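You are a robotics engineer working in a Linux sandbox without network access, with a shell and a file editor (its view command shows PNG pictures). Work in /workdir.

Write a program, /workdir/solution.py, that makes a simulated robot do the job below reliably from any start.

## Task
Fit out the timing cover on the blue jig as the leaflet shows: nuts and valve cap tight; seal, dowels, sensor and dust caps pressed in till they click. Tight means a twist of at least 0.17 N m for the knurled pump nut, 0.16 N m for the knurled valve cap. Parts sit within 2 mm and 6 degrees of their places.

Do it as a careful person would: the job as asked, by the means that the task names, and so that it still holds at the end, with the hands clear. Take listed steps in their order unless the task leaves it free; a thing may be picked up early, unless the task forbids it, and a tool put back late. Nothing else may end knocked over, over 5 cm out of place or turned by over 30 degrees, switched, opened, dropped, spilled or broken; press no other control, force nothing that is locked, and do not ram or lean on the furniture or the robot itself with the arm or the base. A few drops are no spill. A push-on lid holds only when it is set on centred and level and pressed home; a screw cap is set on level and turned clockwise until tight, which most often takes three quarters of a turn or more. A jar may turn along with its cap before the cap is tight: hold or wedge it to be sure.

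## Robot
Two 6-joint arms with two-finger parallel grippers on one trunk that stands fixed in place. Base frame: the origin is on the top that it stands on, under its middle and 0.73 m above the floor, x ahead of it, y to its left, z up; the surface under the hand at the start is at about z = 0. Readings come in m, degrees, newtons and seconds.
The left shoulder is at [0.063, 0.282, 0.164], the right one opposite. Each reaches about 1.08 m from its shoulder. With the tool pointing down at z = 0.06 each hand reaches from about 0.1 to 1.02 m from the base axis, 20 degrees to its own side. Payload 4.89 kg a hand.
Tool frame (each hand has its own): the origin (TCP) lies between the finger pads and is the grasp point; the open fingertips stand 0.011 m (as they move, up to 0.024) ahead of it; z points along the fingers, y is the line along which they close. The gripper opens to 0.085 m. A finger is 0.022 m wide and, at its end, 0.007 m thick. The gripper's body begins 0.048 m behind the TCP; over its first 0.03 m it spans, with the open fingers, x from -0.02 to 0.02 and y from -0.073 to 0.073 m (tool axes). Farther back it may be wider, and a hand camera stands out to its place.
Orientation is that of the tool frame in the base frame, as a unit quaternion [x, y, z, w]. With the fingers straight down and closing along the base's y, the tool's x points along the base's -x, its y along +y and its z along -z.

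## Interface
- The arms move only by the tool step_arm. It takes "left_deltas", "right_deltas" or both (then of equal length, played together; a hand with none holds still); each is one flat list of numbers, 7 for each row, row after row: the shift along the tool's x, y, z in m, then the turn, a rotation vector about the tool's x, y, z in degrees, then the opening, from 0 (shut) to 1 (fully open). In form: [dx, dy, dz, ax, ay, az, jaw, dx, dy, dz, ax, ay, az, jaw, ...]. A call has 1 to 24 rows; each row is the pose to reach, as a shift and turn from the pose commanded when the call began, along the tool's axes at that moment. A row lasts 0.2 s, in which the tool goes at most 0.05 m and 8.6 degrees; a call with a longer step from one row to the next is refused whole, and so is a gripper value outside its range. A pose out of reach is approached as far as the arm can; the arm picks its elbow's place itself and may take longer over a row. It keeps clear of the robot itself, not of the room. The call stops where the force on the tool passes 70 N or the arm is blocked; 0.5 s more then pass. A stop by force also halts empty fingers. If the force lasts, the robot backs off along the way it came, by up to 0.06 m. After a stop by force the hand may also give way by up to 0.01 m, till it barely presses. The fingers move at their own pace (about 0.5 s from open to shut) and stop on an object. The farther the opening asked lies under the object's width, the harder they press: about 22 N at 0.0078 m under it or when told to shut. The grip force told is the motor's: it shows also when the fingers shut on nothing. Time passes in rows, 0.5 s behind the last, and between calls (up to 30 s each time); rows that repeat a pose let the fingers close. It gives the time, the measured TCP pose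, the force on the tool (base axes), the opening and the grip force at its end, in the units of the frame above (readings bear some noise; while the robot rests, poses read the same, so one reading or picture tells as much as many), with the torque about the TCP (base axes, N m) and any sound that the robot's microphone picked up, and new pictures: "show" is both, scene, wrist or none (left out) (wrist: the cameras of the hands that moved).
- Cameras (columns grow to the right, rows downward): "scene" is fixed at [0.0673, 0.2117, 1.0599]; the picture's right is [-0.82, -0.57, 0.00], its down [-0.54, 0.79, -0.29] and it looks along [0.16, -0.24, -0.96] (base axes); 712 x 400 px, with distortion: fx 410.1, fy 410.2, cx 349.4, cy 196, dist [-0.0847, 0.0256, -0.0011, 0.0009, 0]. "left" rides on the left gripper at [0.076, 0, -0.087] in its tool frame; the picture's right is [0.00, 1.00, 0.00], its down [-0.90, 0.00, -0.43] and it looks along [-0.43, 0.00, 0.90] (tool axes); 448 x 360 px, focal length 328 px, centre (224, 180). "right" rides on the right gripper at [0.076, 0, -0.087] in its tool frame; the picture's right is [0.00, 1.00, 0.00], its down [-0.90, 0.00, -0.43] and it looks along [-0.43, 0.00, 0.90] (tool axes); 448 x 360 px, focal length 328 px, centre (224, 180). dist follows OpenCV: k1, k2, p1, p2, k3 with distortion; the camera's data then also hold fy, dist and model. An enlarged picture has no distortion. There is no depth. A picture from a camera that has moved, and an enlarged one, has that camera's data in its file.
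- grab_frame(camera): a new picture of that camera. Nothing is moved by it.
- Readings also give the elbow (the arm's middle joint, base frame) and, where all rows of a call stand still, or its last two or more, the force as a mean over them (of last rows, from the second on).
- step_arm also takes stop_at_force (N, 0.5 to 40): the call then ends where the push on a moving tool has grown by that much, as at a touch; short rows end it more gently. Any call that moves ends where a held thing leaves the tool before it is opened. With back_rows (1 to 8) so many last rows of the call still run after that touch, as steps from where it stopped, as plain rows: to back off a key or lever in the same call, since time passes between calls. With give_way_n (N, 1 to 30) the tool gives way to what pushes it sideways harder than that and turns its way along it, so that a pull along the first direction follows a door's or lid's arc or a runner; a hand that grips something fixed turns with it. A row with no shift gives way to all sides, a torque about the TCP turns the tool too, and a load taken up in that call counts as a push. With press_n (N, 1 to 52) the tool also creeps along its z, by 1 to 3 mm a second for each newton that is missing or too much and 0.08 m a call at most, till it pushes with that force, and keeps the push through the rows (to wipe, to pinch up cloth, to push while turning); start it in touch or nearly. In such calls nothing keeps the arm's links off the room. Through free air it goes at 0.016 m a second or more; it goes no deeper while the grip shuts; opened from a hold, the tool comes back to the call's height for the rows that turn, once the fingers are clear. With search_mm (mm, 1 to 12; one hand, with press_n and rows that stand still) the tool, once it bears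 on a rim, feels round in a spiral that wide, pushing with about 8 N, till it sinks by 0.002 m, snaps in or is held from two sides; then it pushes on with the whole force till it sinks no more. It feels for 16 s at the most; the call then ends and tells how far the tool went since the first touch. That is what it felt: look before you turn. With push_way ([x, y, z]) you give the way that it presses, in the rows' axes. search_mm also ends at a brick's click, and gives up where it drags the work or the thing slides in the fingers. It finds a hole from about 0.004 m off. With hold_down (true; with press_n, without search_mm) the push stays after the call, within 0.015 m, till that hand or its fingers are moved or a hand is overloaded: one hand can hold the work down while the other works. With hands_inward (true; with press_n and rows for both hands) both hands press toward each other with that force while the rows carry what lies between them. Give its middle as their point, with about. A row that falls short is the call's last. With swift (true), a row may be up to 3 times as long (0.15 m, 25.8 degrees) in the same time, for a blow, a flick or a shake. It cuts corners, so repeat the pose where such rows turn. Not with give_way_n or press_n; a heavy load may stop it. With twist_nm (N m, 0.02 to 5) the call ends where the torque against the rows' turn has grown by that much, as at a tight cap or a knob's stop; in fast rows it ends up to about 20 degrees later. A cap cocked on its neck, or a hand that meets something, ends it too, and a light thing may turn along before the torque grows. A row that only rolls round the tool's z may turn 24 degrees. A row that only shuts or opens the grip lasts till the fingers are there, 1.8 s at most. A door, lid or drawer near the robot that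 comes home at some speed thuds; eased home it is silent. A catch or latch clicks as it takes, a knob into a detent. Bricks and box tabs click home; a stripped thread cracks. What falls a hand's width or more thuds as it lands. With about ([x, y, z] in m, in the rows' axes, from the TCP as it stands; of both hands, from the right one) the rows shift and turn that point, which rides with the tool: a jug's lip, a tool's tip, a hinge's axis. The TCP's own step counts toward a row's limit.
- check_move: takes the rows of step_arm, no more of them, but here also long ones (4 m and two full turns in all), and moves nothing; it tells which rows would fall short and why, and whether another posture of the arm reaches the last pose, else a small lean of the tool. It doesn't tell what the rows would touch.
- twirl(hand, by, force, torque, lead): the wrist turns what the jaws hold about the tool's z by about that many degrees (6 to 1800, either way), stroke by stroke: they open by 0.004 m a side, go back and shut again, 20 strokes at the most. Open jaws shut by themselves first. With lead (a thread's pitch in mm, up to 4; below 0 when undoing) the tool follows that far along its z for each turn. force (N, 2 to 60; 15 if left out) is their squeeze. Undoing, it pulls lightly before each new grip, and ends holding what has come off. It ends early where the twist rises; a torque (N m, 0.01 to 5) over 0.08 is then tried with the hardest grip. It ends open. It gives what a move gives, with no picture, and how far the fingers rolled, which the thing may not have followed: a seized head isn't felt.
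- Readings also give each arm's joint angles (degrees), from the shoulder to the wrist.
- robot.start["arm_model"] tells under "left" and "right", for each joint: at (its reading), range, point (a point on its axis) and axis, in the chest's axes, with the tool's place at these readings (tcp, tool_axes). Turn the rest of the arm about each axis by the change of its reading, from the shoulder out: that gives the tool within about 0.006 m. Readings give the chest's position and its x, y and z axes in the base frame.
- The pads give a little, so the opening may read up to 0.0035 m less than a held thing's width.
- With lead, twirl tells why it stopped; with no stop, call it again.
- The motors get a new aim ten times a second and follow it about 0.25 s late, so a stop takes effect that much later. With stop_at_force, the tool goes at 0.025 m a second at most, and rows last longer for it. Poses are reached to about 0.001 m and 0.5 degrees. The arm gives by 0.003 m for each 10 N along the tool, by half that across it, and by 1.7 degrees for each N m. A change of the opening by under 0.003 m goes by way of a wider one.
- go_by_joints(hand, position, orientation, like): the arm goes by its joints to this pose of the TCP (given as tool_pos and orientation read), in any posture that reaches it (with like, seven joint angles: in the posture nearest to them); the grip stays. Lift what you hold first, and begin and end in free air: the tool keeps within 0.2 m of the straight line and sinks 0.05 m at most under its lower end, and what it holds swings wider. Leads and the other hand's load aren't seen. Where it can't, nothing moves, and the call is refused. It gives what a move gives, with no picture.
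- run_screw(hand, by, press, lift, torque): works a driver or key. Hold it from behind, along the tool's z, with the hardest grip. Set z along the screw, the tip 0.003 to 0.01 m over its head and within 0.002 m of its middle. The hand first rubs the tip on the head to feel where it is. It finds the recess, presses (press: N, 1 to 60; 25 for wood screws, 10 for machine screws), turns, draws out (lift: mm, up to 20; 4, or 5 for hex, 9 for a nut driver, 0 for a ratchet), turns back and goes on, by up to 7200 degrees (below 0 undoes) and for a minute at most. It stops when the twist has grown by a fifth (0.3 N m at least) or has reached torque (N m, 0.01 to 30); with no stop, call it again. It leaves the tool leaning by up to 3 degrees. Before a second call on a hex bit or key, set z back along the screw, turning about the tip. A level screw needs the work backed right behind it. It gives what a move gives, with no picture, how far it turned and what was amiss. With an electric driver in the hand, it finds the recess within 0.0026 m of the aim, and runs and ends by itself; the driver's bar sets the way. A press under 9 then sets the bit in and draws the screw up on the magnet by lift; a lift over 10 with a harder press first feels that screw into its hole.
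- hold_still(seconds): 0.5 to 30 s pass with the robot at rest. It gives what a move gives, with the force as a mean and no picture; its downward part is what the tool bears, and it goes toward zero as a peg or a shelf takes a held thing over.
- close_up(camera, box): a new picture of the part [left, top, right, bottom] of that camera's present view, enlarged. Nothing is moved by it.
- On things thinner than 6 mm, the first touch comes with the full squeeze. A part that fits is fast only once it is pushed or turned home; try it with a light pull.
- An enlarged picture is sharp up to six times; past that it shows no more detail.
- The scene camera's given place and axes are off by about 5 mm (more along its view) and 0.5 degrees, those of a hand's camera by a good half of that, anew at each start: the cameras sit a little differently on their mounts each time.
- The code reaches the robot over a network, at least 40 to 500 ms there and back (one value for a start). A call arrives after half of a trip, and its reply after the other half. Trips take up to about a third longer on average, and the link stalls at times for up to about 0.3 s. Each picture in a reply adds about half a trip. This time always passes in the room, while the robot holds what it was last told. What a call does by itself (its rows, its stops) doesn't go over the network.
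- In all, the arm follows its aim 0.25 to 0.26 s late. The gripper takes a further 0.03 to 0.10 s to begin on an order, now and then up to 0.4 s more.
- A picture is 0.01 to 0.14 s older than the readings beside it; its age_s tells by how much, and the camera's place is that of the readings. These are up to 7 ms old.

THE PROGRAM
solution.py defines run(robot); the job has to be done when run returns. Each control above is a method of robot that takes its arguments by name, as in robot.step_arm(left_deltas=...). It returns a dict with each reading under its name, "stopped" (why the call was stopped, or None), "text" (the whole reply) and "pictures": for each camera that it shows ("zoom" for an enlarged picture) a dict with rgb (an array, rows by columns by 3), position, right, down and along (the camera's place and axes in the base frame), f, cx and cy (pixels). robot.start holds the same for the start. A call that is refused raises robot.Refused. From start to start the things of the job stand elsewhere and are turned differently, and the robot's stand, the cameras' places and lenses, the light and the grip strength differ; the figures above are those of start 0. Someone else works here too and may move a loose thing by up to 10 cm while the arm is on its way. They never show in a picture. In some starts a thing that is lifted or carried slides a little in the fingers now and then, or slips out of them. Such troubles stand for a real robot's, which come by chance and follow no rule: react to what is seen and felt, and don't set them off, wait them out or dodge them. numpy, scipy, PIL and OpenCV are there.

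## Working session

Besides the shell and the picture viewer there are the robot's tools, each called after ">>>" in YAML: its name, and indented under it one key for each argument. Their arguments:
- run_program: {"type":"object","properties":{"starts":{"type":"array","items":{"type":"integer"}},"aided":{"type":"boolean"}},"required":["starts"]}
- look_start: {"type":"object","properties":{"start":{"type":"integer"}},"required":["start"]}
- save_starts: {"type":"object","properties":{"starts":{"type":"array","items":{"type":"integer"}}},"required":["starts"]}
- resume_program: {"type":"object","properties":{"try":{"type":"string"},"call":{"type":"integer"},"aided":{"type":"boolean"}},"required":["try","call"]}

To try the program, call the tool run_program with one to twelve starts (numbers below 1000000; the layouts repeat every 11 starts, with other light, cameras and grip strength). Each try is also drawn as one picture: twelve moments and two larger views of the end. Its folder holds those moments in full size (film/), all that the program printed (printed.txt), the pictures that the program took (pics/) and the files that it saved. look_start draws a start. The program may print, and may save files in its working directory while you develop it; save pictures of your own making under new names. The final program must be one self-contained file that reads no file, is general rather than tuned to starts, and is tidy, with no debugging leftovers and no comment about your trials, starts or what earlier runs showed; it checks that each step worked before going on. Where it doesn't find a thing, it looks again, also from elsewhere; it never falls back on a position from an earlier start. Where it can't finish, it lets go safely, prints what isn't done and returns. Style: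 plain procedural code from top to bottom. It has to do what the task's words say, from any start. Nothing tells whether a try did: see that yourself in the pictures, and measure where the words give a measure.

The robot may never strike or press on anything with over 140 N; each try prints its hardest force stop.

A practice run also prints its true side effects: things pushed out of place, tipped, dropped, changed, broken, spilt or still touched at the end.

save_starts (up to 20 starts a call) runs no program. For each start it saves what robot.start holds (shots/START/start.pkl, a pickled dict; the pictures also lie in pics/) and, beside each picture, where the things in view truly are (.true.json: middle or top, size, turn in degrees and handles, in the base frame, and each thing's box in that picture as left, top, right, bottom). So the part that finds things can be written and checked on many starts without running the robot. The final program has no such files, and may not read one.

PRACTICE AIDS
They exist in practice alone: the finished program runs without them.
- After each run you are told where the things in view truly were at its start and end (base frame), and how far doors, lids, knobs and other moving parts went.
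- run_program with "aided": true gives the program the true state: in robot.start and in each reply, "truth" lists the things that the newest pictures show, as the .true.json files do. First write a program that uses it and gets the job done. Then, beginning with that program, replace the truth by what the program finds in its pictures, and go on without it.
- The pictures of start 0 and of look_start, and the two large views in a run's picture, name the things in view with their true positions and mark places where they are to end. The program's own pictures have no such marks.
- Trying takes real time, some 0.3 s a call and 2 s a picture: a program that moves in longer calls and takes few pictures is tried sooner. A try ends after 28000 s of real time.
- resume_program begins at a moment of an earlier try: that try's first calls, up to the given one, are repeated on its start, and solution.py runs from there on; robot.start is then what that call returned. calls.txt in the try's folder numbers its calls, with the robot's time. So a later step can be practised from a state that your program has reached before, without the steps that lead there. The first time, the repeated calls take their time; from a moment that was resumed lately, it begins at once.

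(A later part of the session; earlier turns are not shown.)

```bash
cd /workdir && cat src/20_motion.py src/40_looking.py
```

```text
# ---------------------------------------------------------------------------------------------------- the arms

@functools.cache
def link_balls():
    """Balls that enclose an arm: how far each lies along every link, its radius, and the link that it is on."""
    balls = []
    for link, (length, before, beyond, radius) in enumerate(LINKS):
        for along in np.linspace(-before, length + beyond, math.ceil((before + length + beyond) / 0.045) + 1):
            balls.append(np.r_[LINKS[:link, 0], along, np.zeros(len(LINKS) - link - 1), radius, link])
    return np.array(balls)


def arm_at(hand, joints):
    """The tool's pose at some joint angles, and the arm as balls (x, y, z, radius, link)."""
    ahead = np.array([math.cos(joints[0]), math.sin(joints[0]), 0])
    aside = np.array([-ahead[1], ahead[0], 0])
    upper, fore, wrist, under = (math.sin(angle) * ahead + math.cos(angle) * Z
                                 for angle in np.cumsum([joints[1], joints[2], math.pi / 2 - joints[3], math.pi / 2]))
    z = math.sin(joints[4]) * under + math.cos(joints[4]) * aside
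    across = math.cos(joints[4]) * under - math.sin(joints[4]) * aside
    x = -math.cos(joints[5]) * wrist - math.sin(joints[5]) * across
    y = math.sin(joints[5]) * wrist - math.cos(joints[5]) * across
    runs = np.array([Z, aside, upper, -aside, fore, aside, wrist, z])
    tool = np.eye(4)
    tool[:3] = np.column_stack([x, y, z, ARM_BASE + LINKS[:, 0] @ runs])
    centres = moved(MIRROR[hand], ARM_BASE + link_balls()[:, :-2] @ runs)
    return MIRROR[hand] @ tool @ MIRROR[hand], np.hstack([centres, link_balls()[:, -2:]])


def joints_for(hand, tool):
    """The joint angles that put the tool at a pose, elbow up; None where it is out of reach."""
    height, inward, upper, outward, fore, aside, wrist, length = LINKS[:, 0]
    x, _, z, place = (MIRROR[hand] @ tool @ MIRROR[hand])[:3].T
    centre = place - length * z - ARM_BASE - height * Z
    sine = (inward - outward + aside) / max(math.hypot(*centre[:2]), MM)
    if sine > 0.93:
        return None
    heading = math.atan2(centre[1], centre[0]) - math.asin(sine)
    ahead = np.array([math.cos(heading), math.sin(heading), 0])
    dip = math.atan2(-z @ ahead, -z[2])
    run = math.cos(dip) * ahead - math.sin(dip) * Z
    out, up = (centre - wrist * run) @ ahead, centre[2] - wrist * run[2]
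    cosine = (out ** 2 + up ** 2 - upper ** 2 - fore ** 2) / (2 * upper * fore)
    if abs(cosine) > 1:
        return None
    elbow = math.acos(cosine)
    shoulder = math.atan2(out, up) - math.atan2(fore * math.sin(elbow), upper + fore * cosine)
    return np.array([heading, shoulder, elbow, (shoulder + elbow - dip + 1.3) % (2 * math.pi) - 1.3,
                     math.acos(np.clip(z[1] * ahead[0] - z[0] * ahead[1], -1, 1)),
                     math.atan2(np.linalg.det([run, z, x]), -run @ x)])


def tips_ahead(width):
    """How far the fingertips stand ahead of the tool's origin at an opening."""
    return math.sqrt(0.057 ** 2 - (width / 2 - 0.006) ** 2) - 0.033


def finger_boxes(width):
    """The fingers as boxes in the tool's frame, from the tips back."""
    pad, tips = width / 2, tips_ahead(width)
    return [((-half, half), (side * pad, side * (pad + thickness)), (tips - far, tips - near))
            for half, thickness, near, far in FINGER for side in (1, -1)]


@functools.cache
def hand_points(width):
    """Points all over the gripper and its camera, in the tool's frame; they lie closest on the fingers' ends."""
    clouds = []
    for k, box in enumerate(finger_boxes(width) + HAND_BOXES):
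        spacing = (2.5 if k < 2 else 4 if k < 4 else 14) * MM
        grid = np.stack(np.meshgrid(*[np.linspace(a, b, math.ceil(abs(b - a) / spacing) + 1) for a, b in box]), -1)
        clouds.append(grid[~ndimage.binary_erosion(np.ones(grid.shape[:3]))])
    return np.vstack(clouds)


def other_hand(hand):
    return HANDS[1 - HANDS.index(hand)]


def body_beside(job, hand):
    """The robot without one arm, as balls."""
    tool, balls = arm_at(other_hand(hand), job["joints"][other_hand(hand)])
    gripper = [np.r_[moved(tool, -back * Z), radius] for back, radius in ((0.1, 0.11), (0.02, 0.08))]
    return np.vstack([POST, balls[:, :4], gripper])


def fits_body(job, hand, tool, points):
    """Whether the arm reaches a pose without it, or points that ride with the tool, meeting the robot itself."""
    joints = joints_for(hand, tool)
    if joints is None or (joints < JOINT_RANGE[:, 0]).any() or (joints > JOINT_RANGE[:, 1]).any():
        return False
    arm, body = arm_at(hand, joints)[1], body_beside(job, hand)
    riding = np.column_stack([moved(tool, points[::5]), np.zeros(len(points[::5]))])
    pairs = [(arm, body), (riding, body), (riding, arm[arm[:, 4] <= 4]), (arm[arm[:, 4] >= 5], arm[arm[:, 4] <= 2])]
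    return all((cdist(a[:, :3], b[:, :3]) - a[:, 3:4] - b[:, 3]).min() > BODY_MARGIN for a, b in pairs)


def is_clear(job, hand, tool, points, heights):
    """Whether the arm can stand at a pose with nothing of it, or of the points, in the height map or the robot."""
    if gap_under(heights, moved(tool, points)) < 0 or not fits_body(job, hand, tool, points):
        return False
    arm = arm_at(hand, joints_for(hand, tool))[1]
    arm = arm[arm[:, 4] >= 3][:-1]
    skin = unit(np.vstack([-Z, level_points(circle(0, 0, 1, 6), 0), level_points(circle(0, 0, 1, 6), -1)]))
    return gap_under(job["airspace"], arm[:, None, :3] + arm[:, None, 3:4] * skin) > 0


# ------------------------------------------------------------------------------------------------------- moving

def call(job, control, **arguments):
    """Uses one of the robot's controls and takes note of the readings that it gives."""
    return noted(job, getattr(job["robot"], control)(**arguments))


def noted(job, reply):
    for hand in HANDS:
        if f"{hand}_tool_pos" in reply:
            attitude = spin(Rotation.from_quat(reply[f"{hand}_orientation"]).as_rotvec())
            job["felt"][hand] = shift(reply[f"{hand}_tool_pos"]) @ attitude
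            job["joints"][hand] = np.radians(np.delete(reply[f"{hand}_joint angles"], 2))
            job["width"][hand] = reply[f"{hand}_gripper_width"]
            job["force"][hand] = np.array(reply[f"{hand}_contact_force"])
    job["heard"] += re.findall(r"\w+", reply.get("heard", ""))
    return reply


def straight(start, end, step=0.02):
    """Poses along the straight way between two poses, without the first."""
    twist = rotation_of(inverse(start) @ end)
    count = math.ceil(max(distance(start[:3, 3], end[:3, 3]), 0.35 * np.linalg.norm(twist), 1e-6) / step)
    return [shift((end - start)[:3, 3] * k / count) @ start @ spin(twist * k / count) for k in range(1, count + 1)]


def effort(a, b):
    """Roughly the seconds that it takes to go from some joint angles to others."""
    return float(np.linalg.norm((a - b) * (1.6, 1.6, 1.2, 0.8, 1.0, 0.8)))


def by_joints(hand, stops):
    """Poses along the way through some sets of joint angles, without the first."""
    return [arm_at(hand, joints)[0] for a, b in zip(stops, stops[1:])
            for joints in np.linspace(a, b, math.ceil(effort(a, b) / 0.05) + 1)[1:]]


def rows_for(job, hand, poses):
    """The rows that lead through some poses, with turns that run on past half a circle."""
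    rows, back, twist = [], inverse(job["tool"][hand]), np.zeros(3)
    for pose in poses:
        short = np.degrees(rotation_of(back @ pose))
        twist = min(short, short - 360 * unit(short), key=functools.partial(distance, twist))
        rows.append(np.r_[(back @ pose)[:3, 3], twist, job["jaw"][hand] / FULL_WIDTH])
    return np.array(rows)


def can_follow(job, hand, poses):
    """Whether the robot agrees that it can go through some poses."""
    rows = rows_for(job, hand, poses[::-math.ceil(len(poses) / MAX_ROWS)][::-1])
    return "fall short" not in call(job, "check_move", **{f"{hand}_deltas": rows.ravel().tolist()})["text"]


def track(job, hand, told, step=0.0):
    """Keeps track of the pose that the tool is told to take, from which rows count, and about which it trembles.

    The pose as reckoned from the rows, if it can be, is blended with the readings by a Kalman filter.
    """
    felt = job["felt"][hand]
    tremble = 0.35 * MM + 0.04 * step + 0.3 * MM * max(np.linalg.norm(job["force"][hand]) - 1.5, 0)
    noise = np.diag([tremble ** 2] * 3 + [(0.002 + 2 * tremble) ** 2] * 3)
    if told is None or (departure(felt, told) ** 2 > 30 * np.diag(noise + job["doubt"][hand]) + (4 * MM) ** 2).any():
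        job["tool"][hand], job["doubt"][hand] = felt, noise
        return
    lever = np.eye(6)
    lever[:3, 3:] = np.cross((told - job["tool"][hand])[:3, 3], np.eye(3))
    doubt = lever @ job["doubt"][hand] @ lever.T + np.eye(6) * (0.02 * MM) ** 2
    gain = doubt @ inverse(doubt + noise)
    job["tool"][hand], job["doubt"][hand] = nudged(told, gain @ departure(felt, told)), doubt - gain @ doubt


def play(job, hand, poses, **options):
    """Goes through poses in one call, a row for each."""
    reply = call(job, "step_arm", **{f"{hand}_deltas": rows_for(job, hand, poses).ravel().tolist()}, **options)
    poses = [job["tool"][hand]] + poses
    if "press_n" in options or "give_way_n" in options or reply["stopped"] and "row's line" not in reply["text"]:
        track(job, hand, None)
    elif reply["stopped"]:
        line = [pose for a, b in zip(poses, poses[1:]) for pose in straight(a, b, 0.2 * MM)]
        track(job, hand, min(line, key=lambda pose: distance(pose[:3, 3], job["felt"][hand][:3, 3])))
        way = unit((poses[-1] - poses[0])[:3, 3])
        job["doubt"][hand][:3, :3] += np.outer(way, way) * (0.4 * MM) ** 2
    else:
        track(job, hand, poses[-1], distance(poses[-1][:3, 3], poses[-4:][0][:3, 3]) / 2)
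    return reply


def creep(job, hand, goal, crawl=0.0, force=4):
    """Goes straight to a pose, slowing to a crawl for the last stretch; tells whether something stopped it."""
    line = straight(job["tool"][hand], goal, 0.1 * MM)
    left, rows = len(line), []
    while left:
        left = max(left - int(np.clip((left - crawl / (0.1 * MM)) / 3, 10, 50)), 0)
        rows.append(line[-1 - left])
    return any(play(job, hand, rows[first:first + MAX_ROWS], stop_at_force=force)["stopped"]
               for first in range(0, len(rows), MAX_ROWS))


def follow(job, hand, path, pace):
    """Goes along a path at a pace in metres a row, easing off at its ends and corners; False if it was stopped."""
    poses = [job["tool"][hand]]
    for pose in path:
        poses += straight(poses[-1], pose, 4 * MM)
    moves = np.array([np.r_[(b - a)[:3, 3], 0.35 * rotation_of(b @ inverse(a))] for a, b in zip(poses, poses[1:])])
    lengths = np.linalg.norm(moves.reshape(-1, 2, 3), axis=2).max(1)
    way = np.r_[0, np.cumsum(lengths)]
    corners = way[np.r_[True, (unit(moves[1:]) * unit(moves[:-1])).sum(1) < 0.8, True]]
    clock = np.r_[0, np.cumsum(lengths / np.minimum(abs(way[1:, None] - corners).min(1) + 0.02, pace))]
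    rows = [poses[k] for k in np.searchsorted(clock, np.arange(1, clock[-3:][0]))] + poses[-2:]
    while rows:
        far = np.linalg.norm(rows_for(job, hand, rows[:MAX_ROWS])[:, 3:6], axis=1) > 150
        count = int(far.argmax()) if far.any() else len(far)
        if play(job, hand, rows[:count], swift=pace > 0.04)["stopped"]:
            return False
        rows = rows[count:]
    return True


def riding_points(job, hand):
    """Points on the gripper and on what it holds, in the tool's frame."""
    held = job["held"][hand]
    points = hand_points(round(max(job["width"][hand], job["jaw"][hand]), 3))
    return np.vstack([points, moved(held["pose"], shape_of(held["name"])["surface"][:200])]) if held else points


def ways_out(job, hand, tool, points):
    """Short straight ways from a pose into free air: none at all, upward, backward, or back toward the robot."""
    offsets = [0 * Z, 0.05 * Z, -0.06 * tool[:3, 2], 0.12 * Z, -0.12 * tool[:3, 2], 0.06 * (Z - X), 0.2 * Z]
    for offset in offsets:
        path = [tool] + straight(tool, shift(offset) @ tool)
        clear = [is_clear(job, hand, pose, points, job["airspace"]) for pose in path]
        if clear[-1] and clear == sorted(clear):
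            yield path


def route(job, hand, goal, onward=()):
    """A path through free air to a goal from which the arm can go onward through some poses; None if there is none."""
    points = riding_points(job, hand)
    if not is_clear(job, hand, goal, points, job["airspace"]):
        return None
    outs, ins = (list(ways_out(job, hand, pose, points)) for pose in (job["tool"][hand], goal))
    plans = []
    for way_out, way_in in itertools.product(outs, ins):
        a, b = joints_for(hand, way_out[-1]), joints_for(hand, way_in[-1])
        high = [np.r_[joints[0], PARKED[1:5], joints[5]] for joints in (a, (a + b) / 2, b)]
        for stops in ([a, b], [a, (a + b + high[1]) / 3, b], [a, high[1], b], [a, high[0], high[2], b]):
            cost = sum(map(effort, stops, stops[1:])) + 0.1 * (len(way_out) + len(way_in))
            plans.append((cost, way_out[1:], stops, way_in[-2::-1]))
    refusals = 0
    for _, way_out, stops, way_in in sorted(plans, key=lambda plan: plan[0]):
        path = by_joints(hand, stops)
        if refusals < 4 and all(is_clear(job, hand, pose, points, job["airspace"]) for pose in path):
            path = way_out + path + way_in + [goal]
            if can_follow(job, hand, path + list(onward)):
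                return path
            refusals += 1
    return None


def travel(job, hand, goal, onward=()):
    """Goes to a pose through free air, more slowly with a part in hand; False if it did not get there."""
    path = route(job, hand, goal, onward)
    return path is not None and follow(job, hand, path, 0.038 if job["held"][hand] else 0.09)


def park(job, hand):
    """Swings an arm out to its side, where it is in nobody's way."""
    if effort(job["joints"][hand], PARKED) > 0.1:
        travel(job, hand, arm_at(hand, PARKED)[0])


def set_jaw(job, hand, width):
    job["jaw"][hand] = min(max(width, 0), FULL_WIDTH)
    return play(job, hand, [job["tool"][hand]] * 2)




# ------------------------------------------------------------------------------------------------------ looking

def view_from(job, hand, tool, focal=FOCAL, centre=PICTURE / 2):
    """What is known of a hand camera's view at a pose of the tool, short of the picture."""
    view = {"hand": hand, "given tool": tool, "given f": focal, "centre": centre, "width": job["width"][hand]}
    view, joints = calibrated(job, view), joints_for(hand, tool)
    arm = arm_at(hand, job["joints"][hand] if joints is None else joints)[1]
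    return dict(view, open=open_mask(view, np.vstack([arm[arm[:, 4] <= 4, :4], body_beside(job, hand)])))


def given_tool(job, hand, picture):
    """The tool's pose as a picture's data have it; notes by how much that is off from the readings."""
    camera = np.eye(4)
    camera[:3] = np.column_stack([picture[key] for key in ("right", "down", "along", "position")])
    tool = shift(camera[:3, 3]) @ spin(rotation_of(camera)) @ inverse(MOUNT)
    job["offsets"][hand].append(departure(job["felt"][hand], tool))
    return tool


def take_view(job, hand, point=None, radius=None):
    """A picture from a hand's camera: all of its view, or an enlargement of what lies within a radius of a point."""
    if radius is None:
        picture = call(job, "grab_frame", camera=hand)["pictures"][hand]
    else:
        view = view_from(job, hand, job["tool"][hand])
        half = np.clip(FOCAL * radius / moved(inverse(view["camera"]), point)[2] / PICTURE[1], 1 / 12, 1 / 2) * PICTURE
        middle = np.clip(project(view, point), half, PICTURE - half)
        box = np.rint(np.r_[middle - half, middle + half]).astype(int).tolist()
        picture = call(job, "close_up", camera=hand, box=box)["pictures"]["zoom"]
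    view = view_from(job, hand, given_tool(job, hand, picture), picture["f"], np.array([picture["cx"], picture["cy"]]))
    return dict(view, rgb=np.float32(picture["rgb"]))


def aimed(point, yaw, pitch, away):
    """The tool's pose when its camera looks at a point from some way away, at a pitch from straight down."""
    attitude = turn(Z, yaw) @ turn(Y, angle_between(MOUNT[:3, 2], Z) - pitch) @ DOWN
    return shift(point - moved(attitude @ MOUNT, away * Z)) @ attitude


def chart(job):
    """Brings the maps up to date: the ground with the fitted parts, and the airspace well above everything."""
    job["fixed"] = with_parts(job["ground"], job["fitted"])
    job["airspace"] = np.maximum(cv2.dilate(with_parts(job["fixed"], job["loose"]), np.ones((25, 25))) + 0.015, 0.07)


def use(job, hand):
    """Gets the other arm out of the way."""
    park(job, other_hand(hand))
    return hand


def look_at(job, hand, point, radius, earlier):
    """An enlarged view of a point from close by, from another side than the earlier views; None if there is none."""
    around = point + level_points(circle(0, 0, radius / MM / 2, 8), 4)
    points, options = riding_points(job, hand), []
    for yaw, pitch, away in itertools.product(range(0, 360, 20), (-10, 8, 25, 42, 55), (0.2, 0.28)):
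        tool = aimed(point, yaw, pitch, away)
        if is_clear(job, hand, tool, points, job["airspace"]):
            apart = min([angle_between((tool @ MOUNT)[:3, 2], point - view["camera"][:3, 3]) for view in earlier] + [42])
            options.append((effort(job["joints"][hand], joints_for(hand, tool)) + 15 * away - 0.25 * apart
                            + 0.02 * abs(pitch - 25), tool))
    options = [(cost - 12 * in_sight(view_from(job, hand, tool), around, job["fixed"]).mean(), tool)
               for cost, tool in sorted(options, key=lambda option: option[0])[:60]]
    for _, tool in sorted(options, key=lambda option: option[0])[:8]:
        if travel(job, hand, tool):
            return take_view(job, hand, point, radius)
    return None


def nearest_hands(job, point):
    return sorted(job["hands"], key=lambda hand: distance(moved(MIRROR[hand], ARM_BASE), point))


def look_down_on(job, point):
    """A wide view of a point from high above it, or None."""
    hand = use(job, nearest_hands(job, point)[0])
    heading = point - moved(MIRROR[hand], ARM_BASE)
    for pitch in (0, 20):
        if travel(job, hand, aimed(point, math.degrees(math.atan2(heading[1], heading[0])), pitch, 0.5)):
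            view = take_view(job, hand)
            job["lens"][hand]["grey"] = bench_grey([view], blank_map())
            return calibrated(job, view)
    return None


def find_jig(job):
    """Sweeps the bench from the middle outward till the cover shows; gives its pose, or None."""
    views = []
    for x, y in itertools.product((0.35, 0.5), (-0.12, 0.12, 0.45, -0.45, 0.8, -0.8)):
        views += filter(None, [look_down_on(job, np.array([x, y, 0]))])
        cover = find_cover(views)
        if cover is not None:
            if distance(cover[:2, 3], (x, y)) > 0.08:
                views += filter(None, [look_down_on(job, cover[:3, 3])])
            return find_cover(views)
    return None


def bench_points(job):
    """A grid of the places where a part may lie."""
    points = map_points(job["fixed"][::20, ::20], 20 * MM).reshape(-1, 3)
    x, y, z = moved(inverse(job["station"]), points).T / MM
    feet = np.min([np.hypot(*(points[:, :2] / MM - foot[:2]).T) - foot[3] for foot in FEET], 0)
    return points[(BENCH_DEPTH[0] < x) & (x < BENCH_DEPTH[1]) & (BENCH_SIDES[0] < y) & (y < BENCH_SIDES[1])
                  & (feet > 5) & ((x < LEAFLET_FOOT) | (z < BOARD_TOP + 1))]


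def sweep(job, hand, wanted, views):
    """Adds wide views from one hand till each wanted point that it can see has been seen from two sides."""
    targets, options = wanted + 10 * MM * Z, []
    set_jaw(job, use(job, hand), FULL_WIDTH)
    for spot, yaw, pitch in itertools.product(np.unique(np.rint(wanted[:, :2] / 0.1), axis=0) * 0.1,
                                              range(0, 360, 45), (5, 30)):
        tool = aimed(np.r_[spot, 0], yaw, pitch, 0.33)
        if is_clear(job, hand, tool, riding_points(job, hand), job["airspace"]):
            options.append((tool, joints_for(hand, tool), sight_lines(job, view_from(job, hand, tool), targets)))
    lines = [sight_lines(job, view, targets) for view in views] + [0 * targets]
    while options:
        cosines = np.einsum("anc,bnc->nab", lines, lines)
        unseen, settled = ~cosines.any((1, 2)), ((cosines != 0) & (cosines < 0.95)).any((1, 2))
        mean = unit(np.sum(lines, 0))
        gains = np.array([line.any(1) @ (unseen + 0.4 * (~settled & ((line * mean).sum(1) < 0.94)))
                          for *_, line in options])
        if gains.max() < 4:
            break
        tool, *_ = options.pop((gains / [3 + effort(job["joints"][hand], option[1]) for option in options]).argmax())
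        if travel(job, hand, tool):
            views.append(take_view(job, hand))
            lines.append(sight_lines(job, views[-1], targets))


def sight_lines(job, view, points):
    """The direction from which a view shows each point well; zero where it does not."""
    lines = points - view["camera"][:3, 3]
    framed = (abs(project(view, points) - PICTURE / 2) < PICTURE / 2 - 18).all(1)
    good = framed & in_sight(view, points, job["fixed"]) & (np.linalg.norm(lines, axis=1) < 0.45)
    return unit(lines) * good[:, None]


def calibrate(job, hand, views):
    """Finds how a hand's camera sits, and where the cover is for that arm, from views all round the cover."""
    cover, views = job["station"], [view for view in views if view["hand"] == hand]
    for _ in range(2):
        for x, y, roll, pitch in CALIBRATION_VIEWS:
            tools = [aimed(moved(cover, level_points([(x, y)], COVER_TOP)[0]), yaw, pitch, 0.2) for yaw in range(0, 360, 15)]
            tools = [tool for tool in tools if is_clear(job, hand, tool, riding_points(job, hand), job["airspace"])]
            tools.sort(key=lambda tool: abs(joints_for(hand, tool)[5] - math.radians(roll)))
            if any(travel(job, hand, tool) for tool in tools[:3]):
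                views.append(take_view(job, hand))
        job["lens"][hand]["grey"] = bench_grey(views, job["fixed"])
        lens, cover, share = fit_lens(job["lens"][hand], cover, [calibrated(job, view) for view in views])
        if share > 0.4:
            job["lens"][hand], job["cover"][hand] = lens, cover
            break
    return views


def survey(job, wanted):
    """Looks over some points of the bench, each with the nearer hand, and notes the boards and loose parts there."""
    views = []
    for hand in sorted(job["hands"], key=lambda hand: -effort(job["joints"][hand], PARKED)):
        own = wanted[[nearest_hands(job, point)[0] == hand for point in wanted]]
        if len(own):
            sweep(job, hand, own, views)
        if hand not in job["cover"]:
            views = [view for view in views if view["hand"] != hand] + calibrate(job, use(job, hand), views)
    job["hands"] = list(job["cover"])
    views = [calibrated(job, view) for view in views]
    if job["boards"] is None and job["hands"]:
        job["station"] = job["cover"][nearest_hands(job, job["station"][:3, 3])[0]]
        job["boards"] = find_boards(views, job["station"])
        job["ground"] = ground_map(job["station"], job["boards"])
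    job["loose"] = [part for part in job["loose"] if cdist([part["pose"][:2, 3]], wanted[:, :2]).min() > 0.02]
    chart(job)
    names = [name for name, *_ in STEPS]
    for part in job["fitted"] + [part for part in job["loose"] if part["score"] > PROVEN]:
        if part["name"] in names:
            names.remove(part["name"])
    job["loose"] += spot_parts(names, views, job["fixed"], wanted, job["loose"], job["mistaken"] + job["fitted"])
    chart(job)


def inspect(job, hand, sighting):
    """Looks closely at a sighting and replaces it with what is there; None if that is no such part."""
    name, spot = sighting["name"], middle_of(sighting["name"], sighting["pose"])
    radius, views, part = shape_of(name)["radius"], [], dict(score=0)
    job["jaw"][use(job, hand)] = FULL_WIDTH
    for count in range(3):
        views += filter(None, [look_at(job, hand, spot, radius + 14 * MM, views)])
        if count and len(views) > 1:
            part = dict(locate(name, views, job["fixed"], spot, 14 * MM, fine=True), hand=hand, views=views)
            if not LIKELY - 0.1 < part["score"] < SURE:
                break
    job["loose"] = without(job["loose"], [sighting])
    if part["score"] > PROVEN:
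        job["loose"] = [other for other in job["loose"] if not overlap(part, other)] + [part]
    elif sighting["score"] < SURE:
        job["mistaken"].append(sighting)
    chart(job)
    return part if part["score"] > PROVEN else None


def find(job, name):
    """A loose part of a kind, seen from close by; where it is gone, looks around that place and then everywhere."""
    for reach in (0, 0.14, 2.0):
        wanted = bench_points(job)
        wanted = wanted[np.linalg.norm((wanted - job["last seen"].get(name, 0.9 * X))[:, :2], axis=1) < reach]
        if len(wanted):
            survey(job, wanted)
        for sighting in sorted(job["loose"], key=lambda part: -part["score"]):
            if sighting["name"] == name:
                part = inspect(job, nearest_hands(job, sighting["pose"][:3, 3])[0], sighting)
                if part:
                    return part
                if sighting["score"] > PROVEN:
                    job["last seen"][name] = sighting["pose"][:3, 3]
    return None
```

```bash
cd /workdir && cat src/50_planning.py src/55_handling.py src/60_job.py dev/x2.py; cat dev/e1.py dev/e2.py dev/trace.py
```

```text
# ----------------------------------------------------------------------------------------------------- planning

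@functools.cache
def grips_of(name):
    """The ways to hold a part, the best first; each has the tool's pose in the part's frame.

    The fingers always close across the part's axis. At a pitch of 0 they point along it, from the top.
    """
    part, shape = PARTS[name], shape_of(name)
    width, low, high = np.array(part["band"]) * MM
    band, usual = np.linspace(low, high, 50)[:, None] * Z, (low + high) / 2 - part["tips"] * MM
    grips = []
    for pitch, aside, deeper in itertools.product(range(-165, 181, 15), (0, 4, -4, 8, -8), np.arange(-15, 19, 1.5)):
        tips = shift((low + high) / 2 * Z) @ turn(Y, pitch) @ DOWN @ shift((aside * MM, 0, usual + deeper * MM))
        x, _, z = moved(inverse(tips), band).T
        contact = ((abs(x) < FINGER[0][0]) & (z < 0)).mean() * (high - low) / MM
        x, y, z = moved(inverse(tips), shape["surface"][:3000]).T
        fouled = ((abs(x) < FINGER[0][0] + MM) & (z < MM) & (abs(y) > width / 2 + 0.7 * MM)).any()
        if contact > 2 and not fouled and z.min() > -FINGER[2][2] and (pitch or deeper <= 0):
            cost = 0.3 * max(9 - contact, 0) ** 2 + 0.15 * abs(deeper) + 0.4 * abs(aside) + 0.2 * abs(pitch) + 8 * bool(pitch)
            grips.append(dict(tool=tips @ shift(-tips_ahead(width) * Z), pitch=pitch, contact=contact, cost=cost))
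    return sorted(grips, key=lambda grip: grip["cost"])


def cramping(maps, points):
    """The cost of how near some points come to anything; infinite where they touch."""
    return next((cost for cost, heights in maps if gap_under(heights, points) > 0.7 * MM), math.inf)


def stances(job, hand, name, frame, grip, maps):
    """The turns about a frame's z at which the hand can reach in with a grip (the tool's pose in that frame)."""
    width, found = PARTS[name]["band"][0] * MM, {}
    shut = hand_points(round(width, 3))
    for azimuth in PARTS[name].get("azimuths", range(0, 360, 10)):
        tool = frame @ turn(Z, azimuth) @ grip
        lean = angle_between(tool[:3, 2], -Z)
        if lean > 56 or cramping(maps[-1:], moved(tool, shut)) == math.inf:
            continue
        costs = {}
        for opening, cost in ((width + 14 * MM, 0), (width + 5 * MM, 3)):
            points = hand_points(round(opening, 3))
            swept = np.vstack([shut] + [points - back * Z for back in (0, 0.01, 0.025, 0.045)])
            costs[opening] = cost + cramping(maps, moved(tool, swept)) + 0.1 * lean
        opening = min(costs, key=costs.get)
        points = hand_points(round(opening, 3))
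        if costs[opening] < math.inf and is_clear(job, hand, tool, points, maps[-1][1]):
            found[azimuth] = dict(tool=tool, joints=joints_for(hand, tool), opening=opening, cost=costs[opening])
    return found


def free_spots(job, hand, name, near):
    """A few bare places on the bench, handy for a hand, where a part can be put down."""
    size = 2 * int(shape_of(name)["radius"] / MM + 25) + 1
    heights = cv2.dilate(with_parts(job["fixed"], job["loose"]), np.ones((size, size)))
    points = bench_points(job)
    reach = np.linalg.norm(points - moved(MIRROR[hand], ARM_BASE), axis=1)
    points = points[(heights[cells_of(points)] == 0) & (reach > 0.33) & (reach < 0.65) & (abs(points[:, 0] - 0.36) < 0.22)]
    spots = []
    for point in sorted(points, key=lambda point: distance(point, near)):
        if len(spots) < 3 and all(distance(point, spot) > 0.08 for spot in spots):
            spots.append(point)
    return spots


def seat_stances(job, hand, name, seat, grip, maps):
    """The stances in which a grip brings a part to its seat, or as near above it as the part may be let go."""
    for drop in range(0, PARTS[name]["drop"] + 1):
        found = stances(job, hand, name, shift(drop * MM * Z) @ seat, grip["tool"], maps)
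        if PARTS[name]["fix"] == "screw":
            found = {azimuth: stance for azimuth, stance in found.items()
                     if all((azimuth - more) % 360 in found for more in range(10, 70, 10))}
        if found:
            return {azimuth: dict(stance, drop=drop * MM) for azimuth, stance in found.items()}
    return {}


def bench_stances(job, hand, name, spots, grip, maps):
    """The stances in which a grip puts a part down upright or, if that takes too much lean, on its side."""
    attitude = turn(Y, -90 * np.sign(grip["pitch"]) * (abs(grip["pitch"]) > 50))
    points = moved(attitude, shape_of(name)["surface"])
    resting = shift(-np.r_[points[:, :2].mean(0), points[:, 2].min()]) @ attitude
    for spot in spots:
        found = stances(job, hand, name, shift(spot), resting @ grip["tool"], maps)
        if found:
            return found
    return {}


def plans_for(job, part, place):
    """Ways to take a part and put it in its place on the cover or, failing that or a place, on the bench; best first."""
    name, plans = part["name"], []
    heights = with_parts(job["fixed"], without(job["loose"], [part]))
    maps = [(cost, cv2.dilate(heights, cv2.getStructuringElement(cv2.MORPH_ELLIPSE, (2 * room + 1,) * 2)))
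            for room, cost in ((5, 0), (3, 2), (2, 5), (1, 12))]
    flips = (0, 180) if PARTS[name].get("reversible") else (0,)
    spots = {hand: free_spots(job, hand, name, part["pose"][:3, 3]) for hand in job["hands"]}
    for grip, hand, flip in itertools.product(grips_of(name), job["hands"], flips):
        if plans and grip["cost"] > min(plan["cost"] for plan in plans):
            break
        pose = part["pose"] @ about(shape_of(name)["middle"], turn(Y, flip))
        takes = stances(job, hand, name, pose, grip["tool"], maps)
        puts = seat_stances(job, hand, name, seat_of(job, hand, place), grip, maps) if takes and place else {}
        cost, repeat = grip["cost"] + 6 * (hand != part["hand"]), PARTS[name].get("repeat", 10)
        if takes and not puts and (abs(grip["pitch"]) < 50 or pose[2, 2] < -0.5):
            puts = bench_stances(job, hand, name, spots[hand], grip, maps)
            cost, repeat = cost + 15, 10
        for azimuth, take in takes.items():
            options = [(put["cost"] + 0.5 * effort(take["joints"], put["joints"]), turned)
                       for turned, put in puts.items() if (turned - azimuth) % repeat == 0]
            if options:
                total = cost + take["cost"] + min(options)[0] + 0.3 * effort(job["joints"][hand], take["joints"])
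                plans.append(dict(hand=hand, grip=grip, take=take, put=puts[min(options)[1]], cost=total,
                                  held=inverse(take["tool"]) @ pose))
    return sorted(plans, key=lambda plan: plan["cost"])


def seat_of(job, hand, place):
    return job["cover"][hand] @ shift(np.array(place) * MM)


# ----------------------------------------------------------------------------------------------------- handling

def over(job, hand, tool):
    """The lowest pose in free air straight above a pose."""
    return shift(max(MM - gap_under(job["airspace"], moved(tool, riding_points(job, hand))), 5 * MM) * Z) @ tool


def approach(job, hand, goal, onward):
    """Goes through free air and then gently down to a pose, from which the arm must be able to go on to another."""
    return travel(job, hand, over(job, hand, goal), [goal, onward]) and not creep(job, hand, goal)


def withdraw(job, hand, back):
    """Draws the tool back a little, and then up into free air."""
    clear = shift(back) @ job["tool"][hand]
    path = straight(job["tool"][hand], clear, 4 * MM) + straight(clear, over(job, hand, clear))
    return play(job, hand, path[:MAX_ROWS])


def let_go(job, hand, opening):
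    """Opens the fingers and draws the hand away from what they held."""
    set_jaw(job, hand, opening)
    job["held"][hand] = None
    withdraw(job, hand, -25 * MM * job["tool"][hand][:3, 2])


def has_hold(job, hand):
    return abs(job["width"][hand] + MM - PARTS[job["held"][hand]["name"]]["band"][0] * MM) < 3.5 * MM


def see_held(job, hand, guesses):
    """The held part's pose in the tool's frame as the hand's camera shows it, starting from some guesses."""
    name = job["held"][hand]["name"]
    radius = shape_of(name)["radius"]
    middle = middle_of(name, job["tool"][hand] @ guesses[0])
    view = take_view(job, hand, middle, radius + 8 * MM)
    coarse, sharp = (patches_of([view], middle, radius + 20 * MM, radius / count) for count in (25, 90))
    axes, best = view["tool"][:3, :3].T, (0.0, guesses[0])
    firmness = np.diag([1 / (5 * MM), 1 / (0.5 * MM), 1 / (5 * MM), 300, 5, 5]) @ np.kron(np.eye(2), axes)
    for guess in guesses:
        pose = view["tool"] @ guess
        prior = (pose, firmness)
        pose = fit_pose(name, pose, coarse, job["fixed"], (3, 2, 2), prior)
        pose = fit_pose(name, pose, sharp, job["fixed"], (5, 4, 3, 2, 2), prior)
        best = max(best, (likeness(name, pose, sharp, job["fixed"]), inverse(view["tool"]) @ pose), key=lambda e: e[0])
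    return best


def pick_up(job, part, plan):
    """Takes a part as planned and lifts it into free air; False if it is not in the hand after that."""
    hand, name, take = plan["hand"], part["name"], plan["take"]
    job["jaw"][use(job, hand)] = take["opening"]
    if not approach(job, hand, take["tool"] @ shift(-45 * MM * Z), take["tool"]):
        withdraw(job, hand, 10 * MM * Z)
        return False
    middle, radius = middle_of(name, part["pose"]), shape_of(name)["radius"]
    patches = patches_of([take_view(job, hand, middle, radius + 10 * MM)], middle, radius + 10 * MM, radius / 60)
    pose = fit_pose(name, part["pose"], patches, job["fixed"], (4, 3, 2, 2),
                    (part["pose"], np.diag([1 / MM, 1 / MM, 50 / MM, 3000, 3000, 100])))
    _say("hover fit", (middle_of(name, pose) - middle) * 1000, likeness(name, pose, patches, job["fixed"]))
    tool = pose @ inverse(part["pose"]) @ take["tool"]
    if likeness(name, pose, patches, job["fixed"]) < LIKELY or creep(job, hand, tool):
        let_go(job, hand, take["opening"])
        return False
    set_jaw(job, hand, 0)
    job["held"][hand] = dict(name=name, pose=plan["held"])
    _say("width", job["width"][hand])
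    if not has_hold(job, hand):
        let_go(job, hand, take["opening"])
        return False
    job["loose"] = without(job["loose"], [part])
    chart(job)
    check_hold(job, hand)
    withdraw(job, hand, 20 * MM * Z)
    return True


def check_hold(job, hand):
    held = job["held"][hand]
    score, pose = see_held(job, hand, [held["pose"]])
    return score, (middle_of(held["name"], pose) - middle_of(held["name"], held["pose"])) * 1000, np.degrees(rotation_of(pose @ inverse(held["pose"]))), job["width"][hand]


def set_in(job, hand, put):
    """Carries the held part over its seat and lowers it in; gives how far short of the planned depth it stopped."""
    way = PARTS[job["held"][hand]["name"]]["travel"] * MM - put["drop"]
    if not approach(job, hand, shift((way + 8 * MM) * Z) @ put["tool"], put["tool"]):
        return math.inf
    check_hold(job, hand)
    creep(job, hand, shift(-(put["drop"] == 0) * 3 * MM * Z) @ put["tool"], way + 3 * MM)
    return (job["tool"][hand] - put["tool"])[2, 3]


# ------------------------------------------------------------------------------------------------------ the job

def new_job(robot):
    """Everything that the program knows, as it is at the start."""
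    job = {"robot": robot, "hands": list(HANDS), "tool": {}, "felt": {}, "joints": {}, "width": {},
           "force": {}, "doubt": {}, "heard": [], "offsets": {hand: [] for hand in HANDS}, "jaw": dict.fromkeys(HANDS, FULL_WIDTH),
           "held": dict.fromkeys(HANDS), "lens": {hand: dict(mount=MOUNT, scale=1.0, grey=None) for hand in HANDS},
           "cover": {}, "boards": None, "loose": [], "fitted": [], "mistaken": [], "last seen": {},
           "airspace": blank_map() + 0.3}
    noted(job, robot.start)
    for hand in HANDS:
        given_tool(job, hand, robot.start["pictures"][hand])
        track(job, hand, None)
    return job


def get_to_know(job):
    """Finds the jig, and surveys the bench with the hands that can reach it; False if it cannot be made out."""
    job["station"] = find_jig(job)
    if job["station"] is None:
        return False
    job["hands"] = [hand for hand in HANDS if distance(moved(MIRROR[hand], ARM_BASE), job["station"][:3, 3]) < 0.8]
    job["ground"] = ground_map(job["station"], [])
    chart(job)
    survey(job, bench_points(job))
    return bool(job["hands"])


def run(robot):
    job = new_job(robot)
    get_to_know(job)
def _dev(robot):
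    job=new_job(robot); get_to_know(job)
    for name,place,_ in STEPS:
        _say('=====',name)
        part=find(job,name)
        plans=[p for p in plans_for(job,part,place) if 'drop' in p['put']] if part else []
        if not plans: continue
        plan=plans[0]; hand=plan['hand']; put=plan['put']
        if not pick_up(job,part,plan): continue
        short=set_in(job,hand,put)
        if short<.02:
            if PARTS[name]['fix']=='press':
                for k in range(14):
                    r=play(job,hand,[shift((short-1.5*MM*(k+1))*Z)@put['tool']]); _say('push',(job['felt'][hand]-put['tool'])[2,3]*1000,np.array(r[hand+'_contact_force']))
                    if r[hand+'_contact_force'][2]>45: break
                creep(job,hand,job['felt'][hand],force=40)
            if PARTS[name]['fix']=='screw':
                for k in range(2):
                    r=call(job,'twirl',hand=hand,by=1800,force=20,torque=.25,lead=1.5); _say((job['felt'][hand]-put['tool'])[:3,3]*1000)
                job['tool'][hand]=job['felt'][hand]
        let_go(job,hand,put['opening'])
        seat=seat_of(job,hand,place); views=[]; job['jaw'][hand]=FULL_WIDTH; spot=middle_of(name,seat)
        for k in range(2): views+=filter(None,[look_at(job,hand,moved(seat,shape_of(name)['height']*Z),shape_of(name)['radius']+14*MM,views)])
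        p=locate(name,views,job['fixed'],spot,8*MM,fine=True,upright=True); _say('seen',p,(p['pose']-seat)[:3,3]*1000)
        job['fitted'].append(dict(name=name,pose=seat)); chart(job)
"""Builds a test set of close looks with truth."""
from recal import *
CASES=[]
for run in sys.argv[1:]:
    job,V,ev=recal(run); log=load(run); cases=[]
    for e in ev:
        if e[0]!='inspect': continue
        views=[v for v in V if e[1]<=v['call']<e[2]]; s=[x for x in e[4] if isinstance(x,dict)][0]; spot=S.middle_of(s['name'],s['pose'])
        T=[t for v in views for t in v['truth'] if t['name'] in NAMES] or truth_of(log,e[2])
        T=[t for t in T if NAMES[t['name']]==s['name'] and S.distance(t['centre'],spot)<.02]
        cases.append(dict(run=run,call=e[1],name=s['name'],spot=spot,truth=T[0] if T else None,views=[dict(v,rgb=np.uint8(v['rgb']),open=np.uint8(v['open'])) for v in views],fitted=e[3]['fitted']))
    pickle.dump((job['station'],job['boards'],cases),open(f'/workdir/dev/cases_{run}.pkl','wb'))
from lib import *
def cases(pat='*'):
    for f in sorted(glob.glob(f'/workdir/dev/cases_{pat}.pkl')):
        st,b,cs=pickle.load(open(f,'rb')); g=S.ground_map(st,b)
        for c in cs:
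            c['views']=[dict(v,rgb=np.float32(v['rgb']),open=np.float32(v['open'])) for v in c['views']]; c['heights']=S.with_parts(g,c['fitted']); yield c
def grid(ims,n,name):
    ims=ims+[0*ims[0]]*(-len(ims)%n); cv2.imwrite(f'/workdir/pics/{name}.png',np.vstack([np.hstack(ims[i:i+n]) for i in range(0,len(ims),n)])[:,:,::-1])
if __name__=='__main__':
    ims=[]; seen=set(); R={}
    for c in cases():
        p=S.locate(c['name'],c['views'],c['heights'],c['spot'],14*MM,fine=True); t=c['truth']
        bad=t and (p['score']<.65 or abs(tilt(p['pose'])-t['tilt'])>4)
        R.setdefault(c['name'],[]).append(f"{p['score']:.2f}"+('(false)' if not t else f"(T{tilt(p['pose']):.0f}/{t['tilt']})" if abs(tilt(p['pose'])-t['tilt'])>4 else ''))
        if bad and (c['run'],c['name']) not in seen:
            seen.add((c['run'],c['name']))
            ims+=[overlay(v,[(c['name'],p['pose'])],c['spot'],S.shape_of(c['name'])['radius']+6*MM,260) for v in c['views'][:2]]
    for k,v in R.items(): print(k,*v)
    grid(ims[:24],6,'e2')


# ---- development only: records calls and traces functions
import pickle as _pk, time as _tm, traceback as _tb
_LOG=[]; _TXT=[]; _JOB={}; _T=[0.0]
def _fmt(v):
    if isinstance(v,dict) and 'name' in v and 'pose' in v:
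        return f"<{v['name']} {v.get('score',0):.2f} {np.round(middle_of(v['name'],v['pose'])*1000,1).tolist()} T{angle_between(v['pose'][:3,2],Z):.1f}>"
    if isinstance(v,dict) and 'take' in v:
        return f"<plan {v['hand']} pitch{v['grip']['pitch']} contact{v['grip']['contact']:.1f} cost{v['cost']:.1f} take{v['take']['cost']:.1f} put{v['put']['cost']:.1f} drop{v['put'].get('drop')}>"
    if isinstance(v,dict): return '<view>' if 'camera' in v else '{}'
    if isinstance(v,np.ndarray): return str(np.round(np.r_[v[:3,3]*1000,angle_between(v[:3,2],Z)],1).tolist()) if v.shape==(4,4) else str(np.round(v,4).tolist()) if v.size<7 else f'a{v.shape}'
    if isinstance(v,(list,tuple)):
        n=2 if v and isinstance(v[0],dict) and 'name' not in v[0] else 25
        return '['+', '.join(_fmt(x) for x in v[:n])+(f' ..{len(v)}' if len(v)>n else '')+']'
    if isinstance(v,(float,np.floating)): return f'{v:.4f}'
    return str(v)
def _say(*a): _TXT.append(f"[{len(_LOG)-1} {_T[0]:.0f}s] "+' '.join(_fmt(x) for x in a))
def _light(v):
    if isinstance(v,dict): return {k:_light(x) for k,x in v.items() if k not in('robot','airspace','ground','fixed','views','rgb','open')}
    if isinstance(v,(list,tuple)): return type(v)(_light(x) for x in v[:40])
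    return v
_EV=[]
def _trace(name):
    f=globals()[name]
    def g(*a,**k):
        n=len(_LOG); t=_tm.process_time(); before=_light(_JOB.get('job',{}))
        if name in _ENTER: _say('>>',name,*[x for x in a if x is not _JOB.get('job')])
        r=f(*a,**k)
        if name=='new_job': _JOB['job']=r; return r
        _say(name,*[x for x in a if x is not _JOB.get('job') and name not in('spot_parts','fit_lens')],'->',r,f'(from {n}, cpu {_tm.process_time()-t:.1f})')
        _EV.append((name,n,len(_LOG),before,_light([x for x in a if x is not _JOB.get('job') and not(isinstance(x,np.ndarray) and x.size>1e5)]),_light(r)))
        return r
    globals()[name]=g
class _Rec:
    def __init__(s,robot): s.r=robot; s.start=robot.start; s.Refused=robot.Refused; _LOG.append(('start',{},robot.start,0))
    def __getattr__(s,n):
        f=getattr(s.r,n)
        def g(**k):
            t=_tm.time()
            try: r=f(**k)
            except s.Refused as e:
                _LOG.append((n,k,{'text':'REFUSED '+str(e),'stopped':None},0)); _say('REFUSED',n,str(e)); raise
            _LOG.append((n,k,r,_tm.time()-t)); _T[0]=r.get('t',_T[0])
            if n=='check_move' and 'fall short' in r['text']: _say('   check:',r['text'][:170])
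            elif n not in('check_move','grab_frame','close_up'):
                extra=[l for l in r['text'].split('\n') if not l.startswith(('t:','left_','right_','chest','left joints','right joints'))]
                hand=k.get('hand') or ('left' if 'left_deltas' in k else 'right')
                opts={a:b for a,b in k.items() if 'deltas' not in a and a!='swift'}
                if extra or opts: _say('  ',n,str(opts)[:90],np.array(r[hand+'_tool_pos']),'F',np.array(r[hand+'_contact_force']),'Tz',r[hand+'_torque'][2],'w',r[hand+'_gripper_width'],' | '.join(extra).replace("the force on the tool changed by as much as was asked; the commanded pose now lies on the row's line, as far along as the tool got",'touch')[:330])
            return r
        return g
_ENTER=('fit_step',)
for _n in 'new_job find_jig fit_lens find_boards spot_parts inspect plans_for pick_up check_hold set_in put_down press_home screw_home is_seated fit_step'.split():
    if _n in globals(): _trace(_n)
_run=run
def run(robot):
    try: (globals().get('_dev') or _run)(_Rec(robot))
    except Exception: _say(_tb.format_exc()); print(_tb.format_exc()[-700:])
    finally:
        _pk.dump(_LOG,open('log.pkl','wb')); _pk.dump(_EV,open('events.pkl','wb')); open('trace.txt','w').write('\n'.join(_TXT)+'\n')
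```

```bash
cd /workdir/dev && ls cases_* && time python e2.py
```

```text
cases_009_start24.pkl
cases_009_start28.pkl
cases_009_start30.pkl
crank seal 0.65 0.67 0.78 0.71
chain guide 0.89 0.79 0.79
pump liner 0.64 0.35(T19/26) 0.67
pump rotor 0.60 0.61 0.72
pump flange 0.76 0.70 0.66
pump nut 0.90 0.86 0.82 0.82 0.71 0.78
valve piston 0.54 0.38(false) 0.42(false) 0.61 0.55
valve spring 0.74 0.69 0.71 0.73
valve cap 0.63 0.58 0.66 0.27 0.61 0.47(false) 0.05(false) 0.60 0.57 0.57
dowel 0.77 0.78 0.76 0.76 0.76 0.74
crank sensor 0.70 0.72 0.71
dust cap 0.95 0.91 0.86 0.94 0.79 0.79
real	0m30.120s
user	0m34.333s
sys	0m1.067s
```

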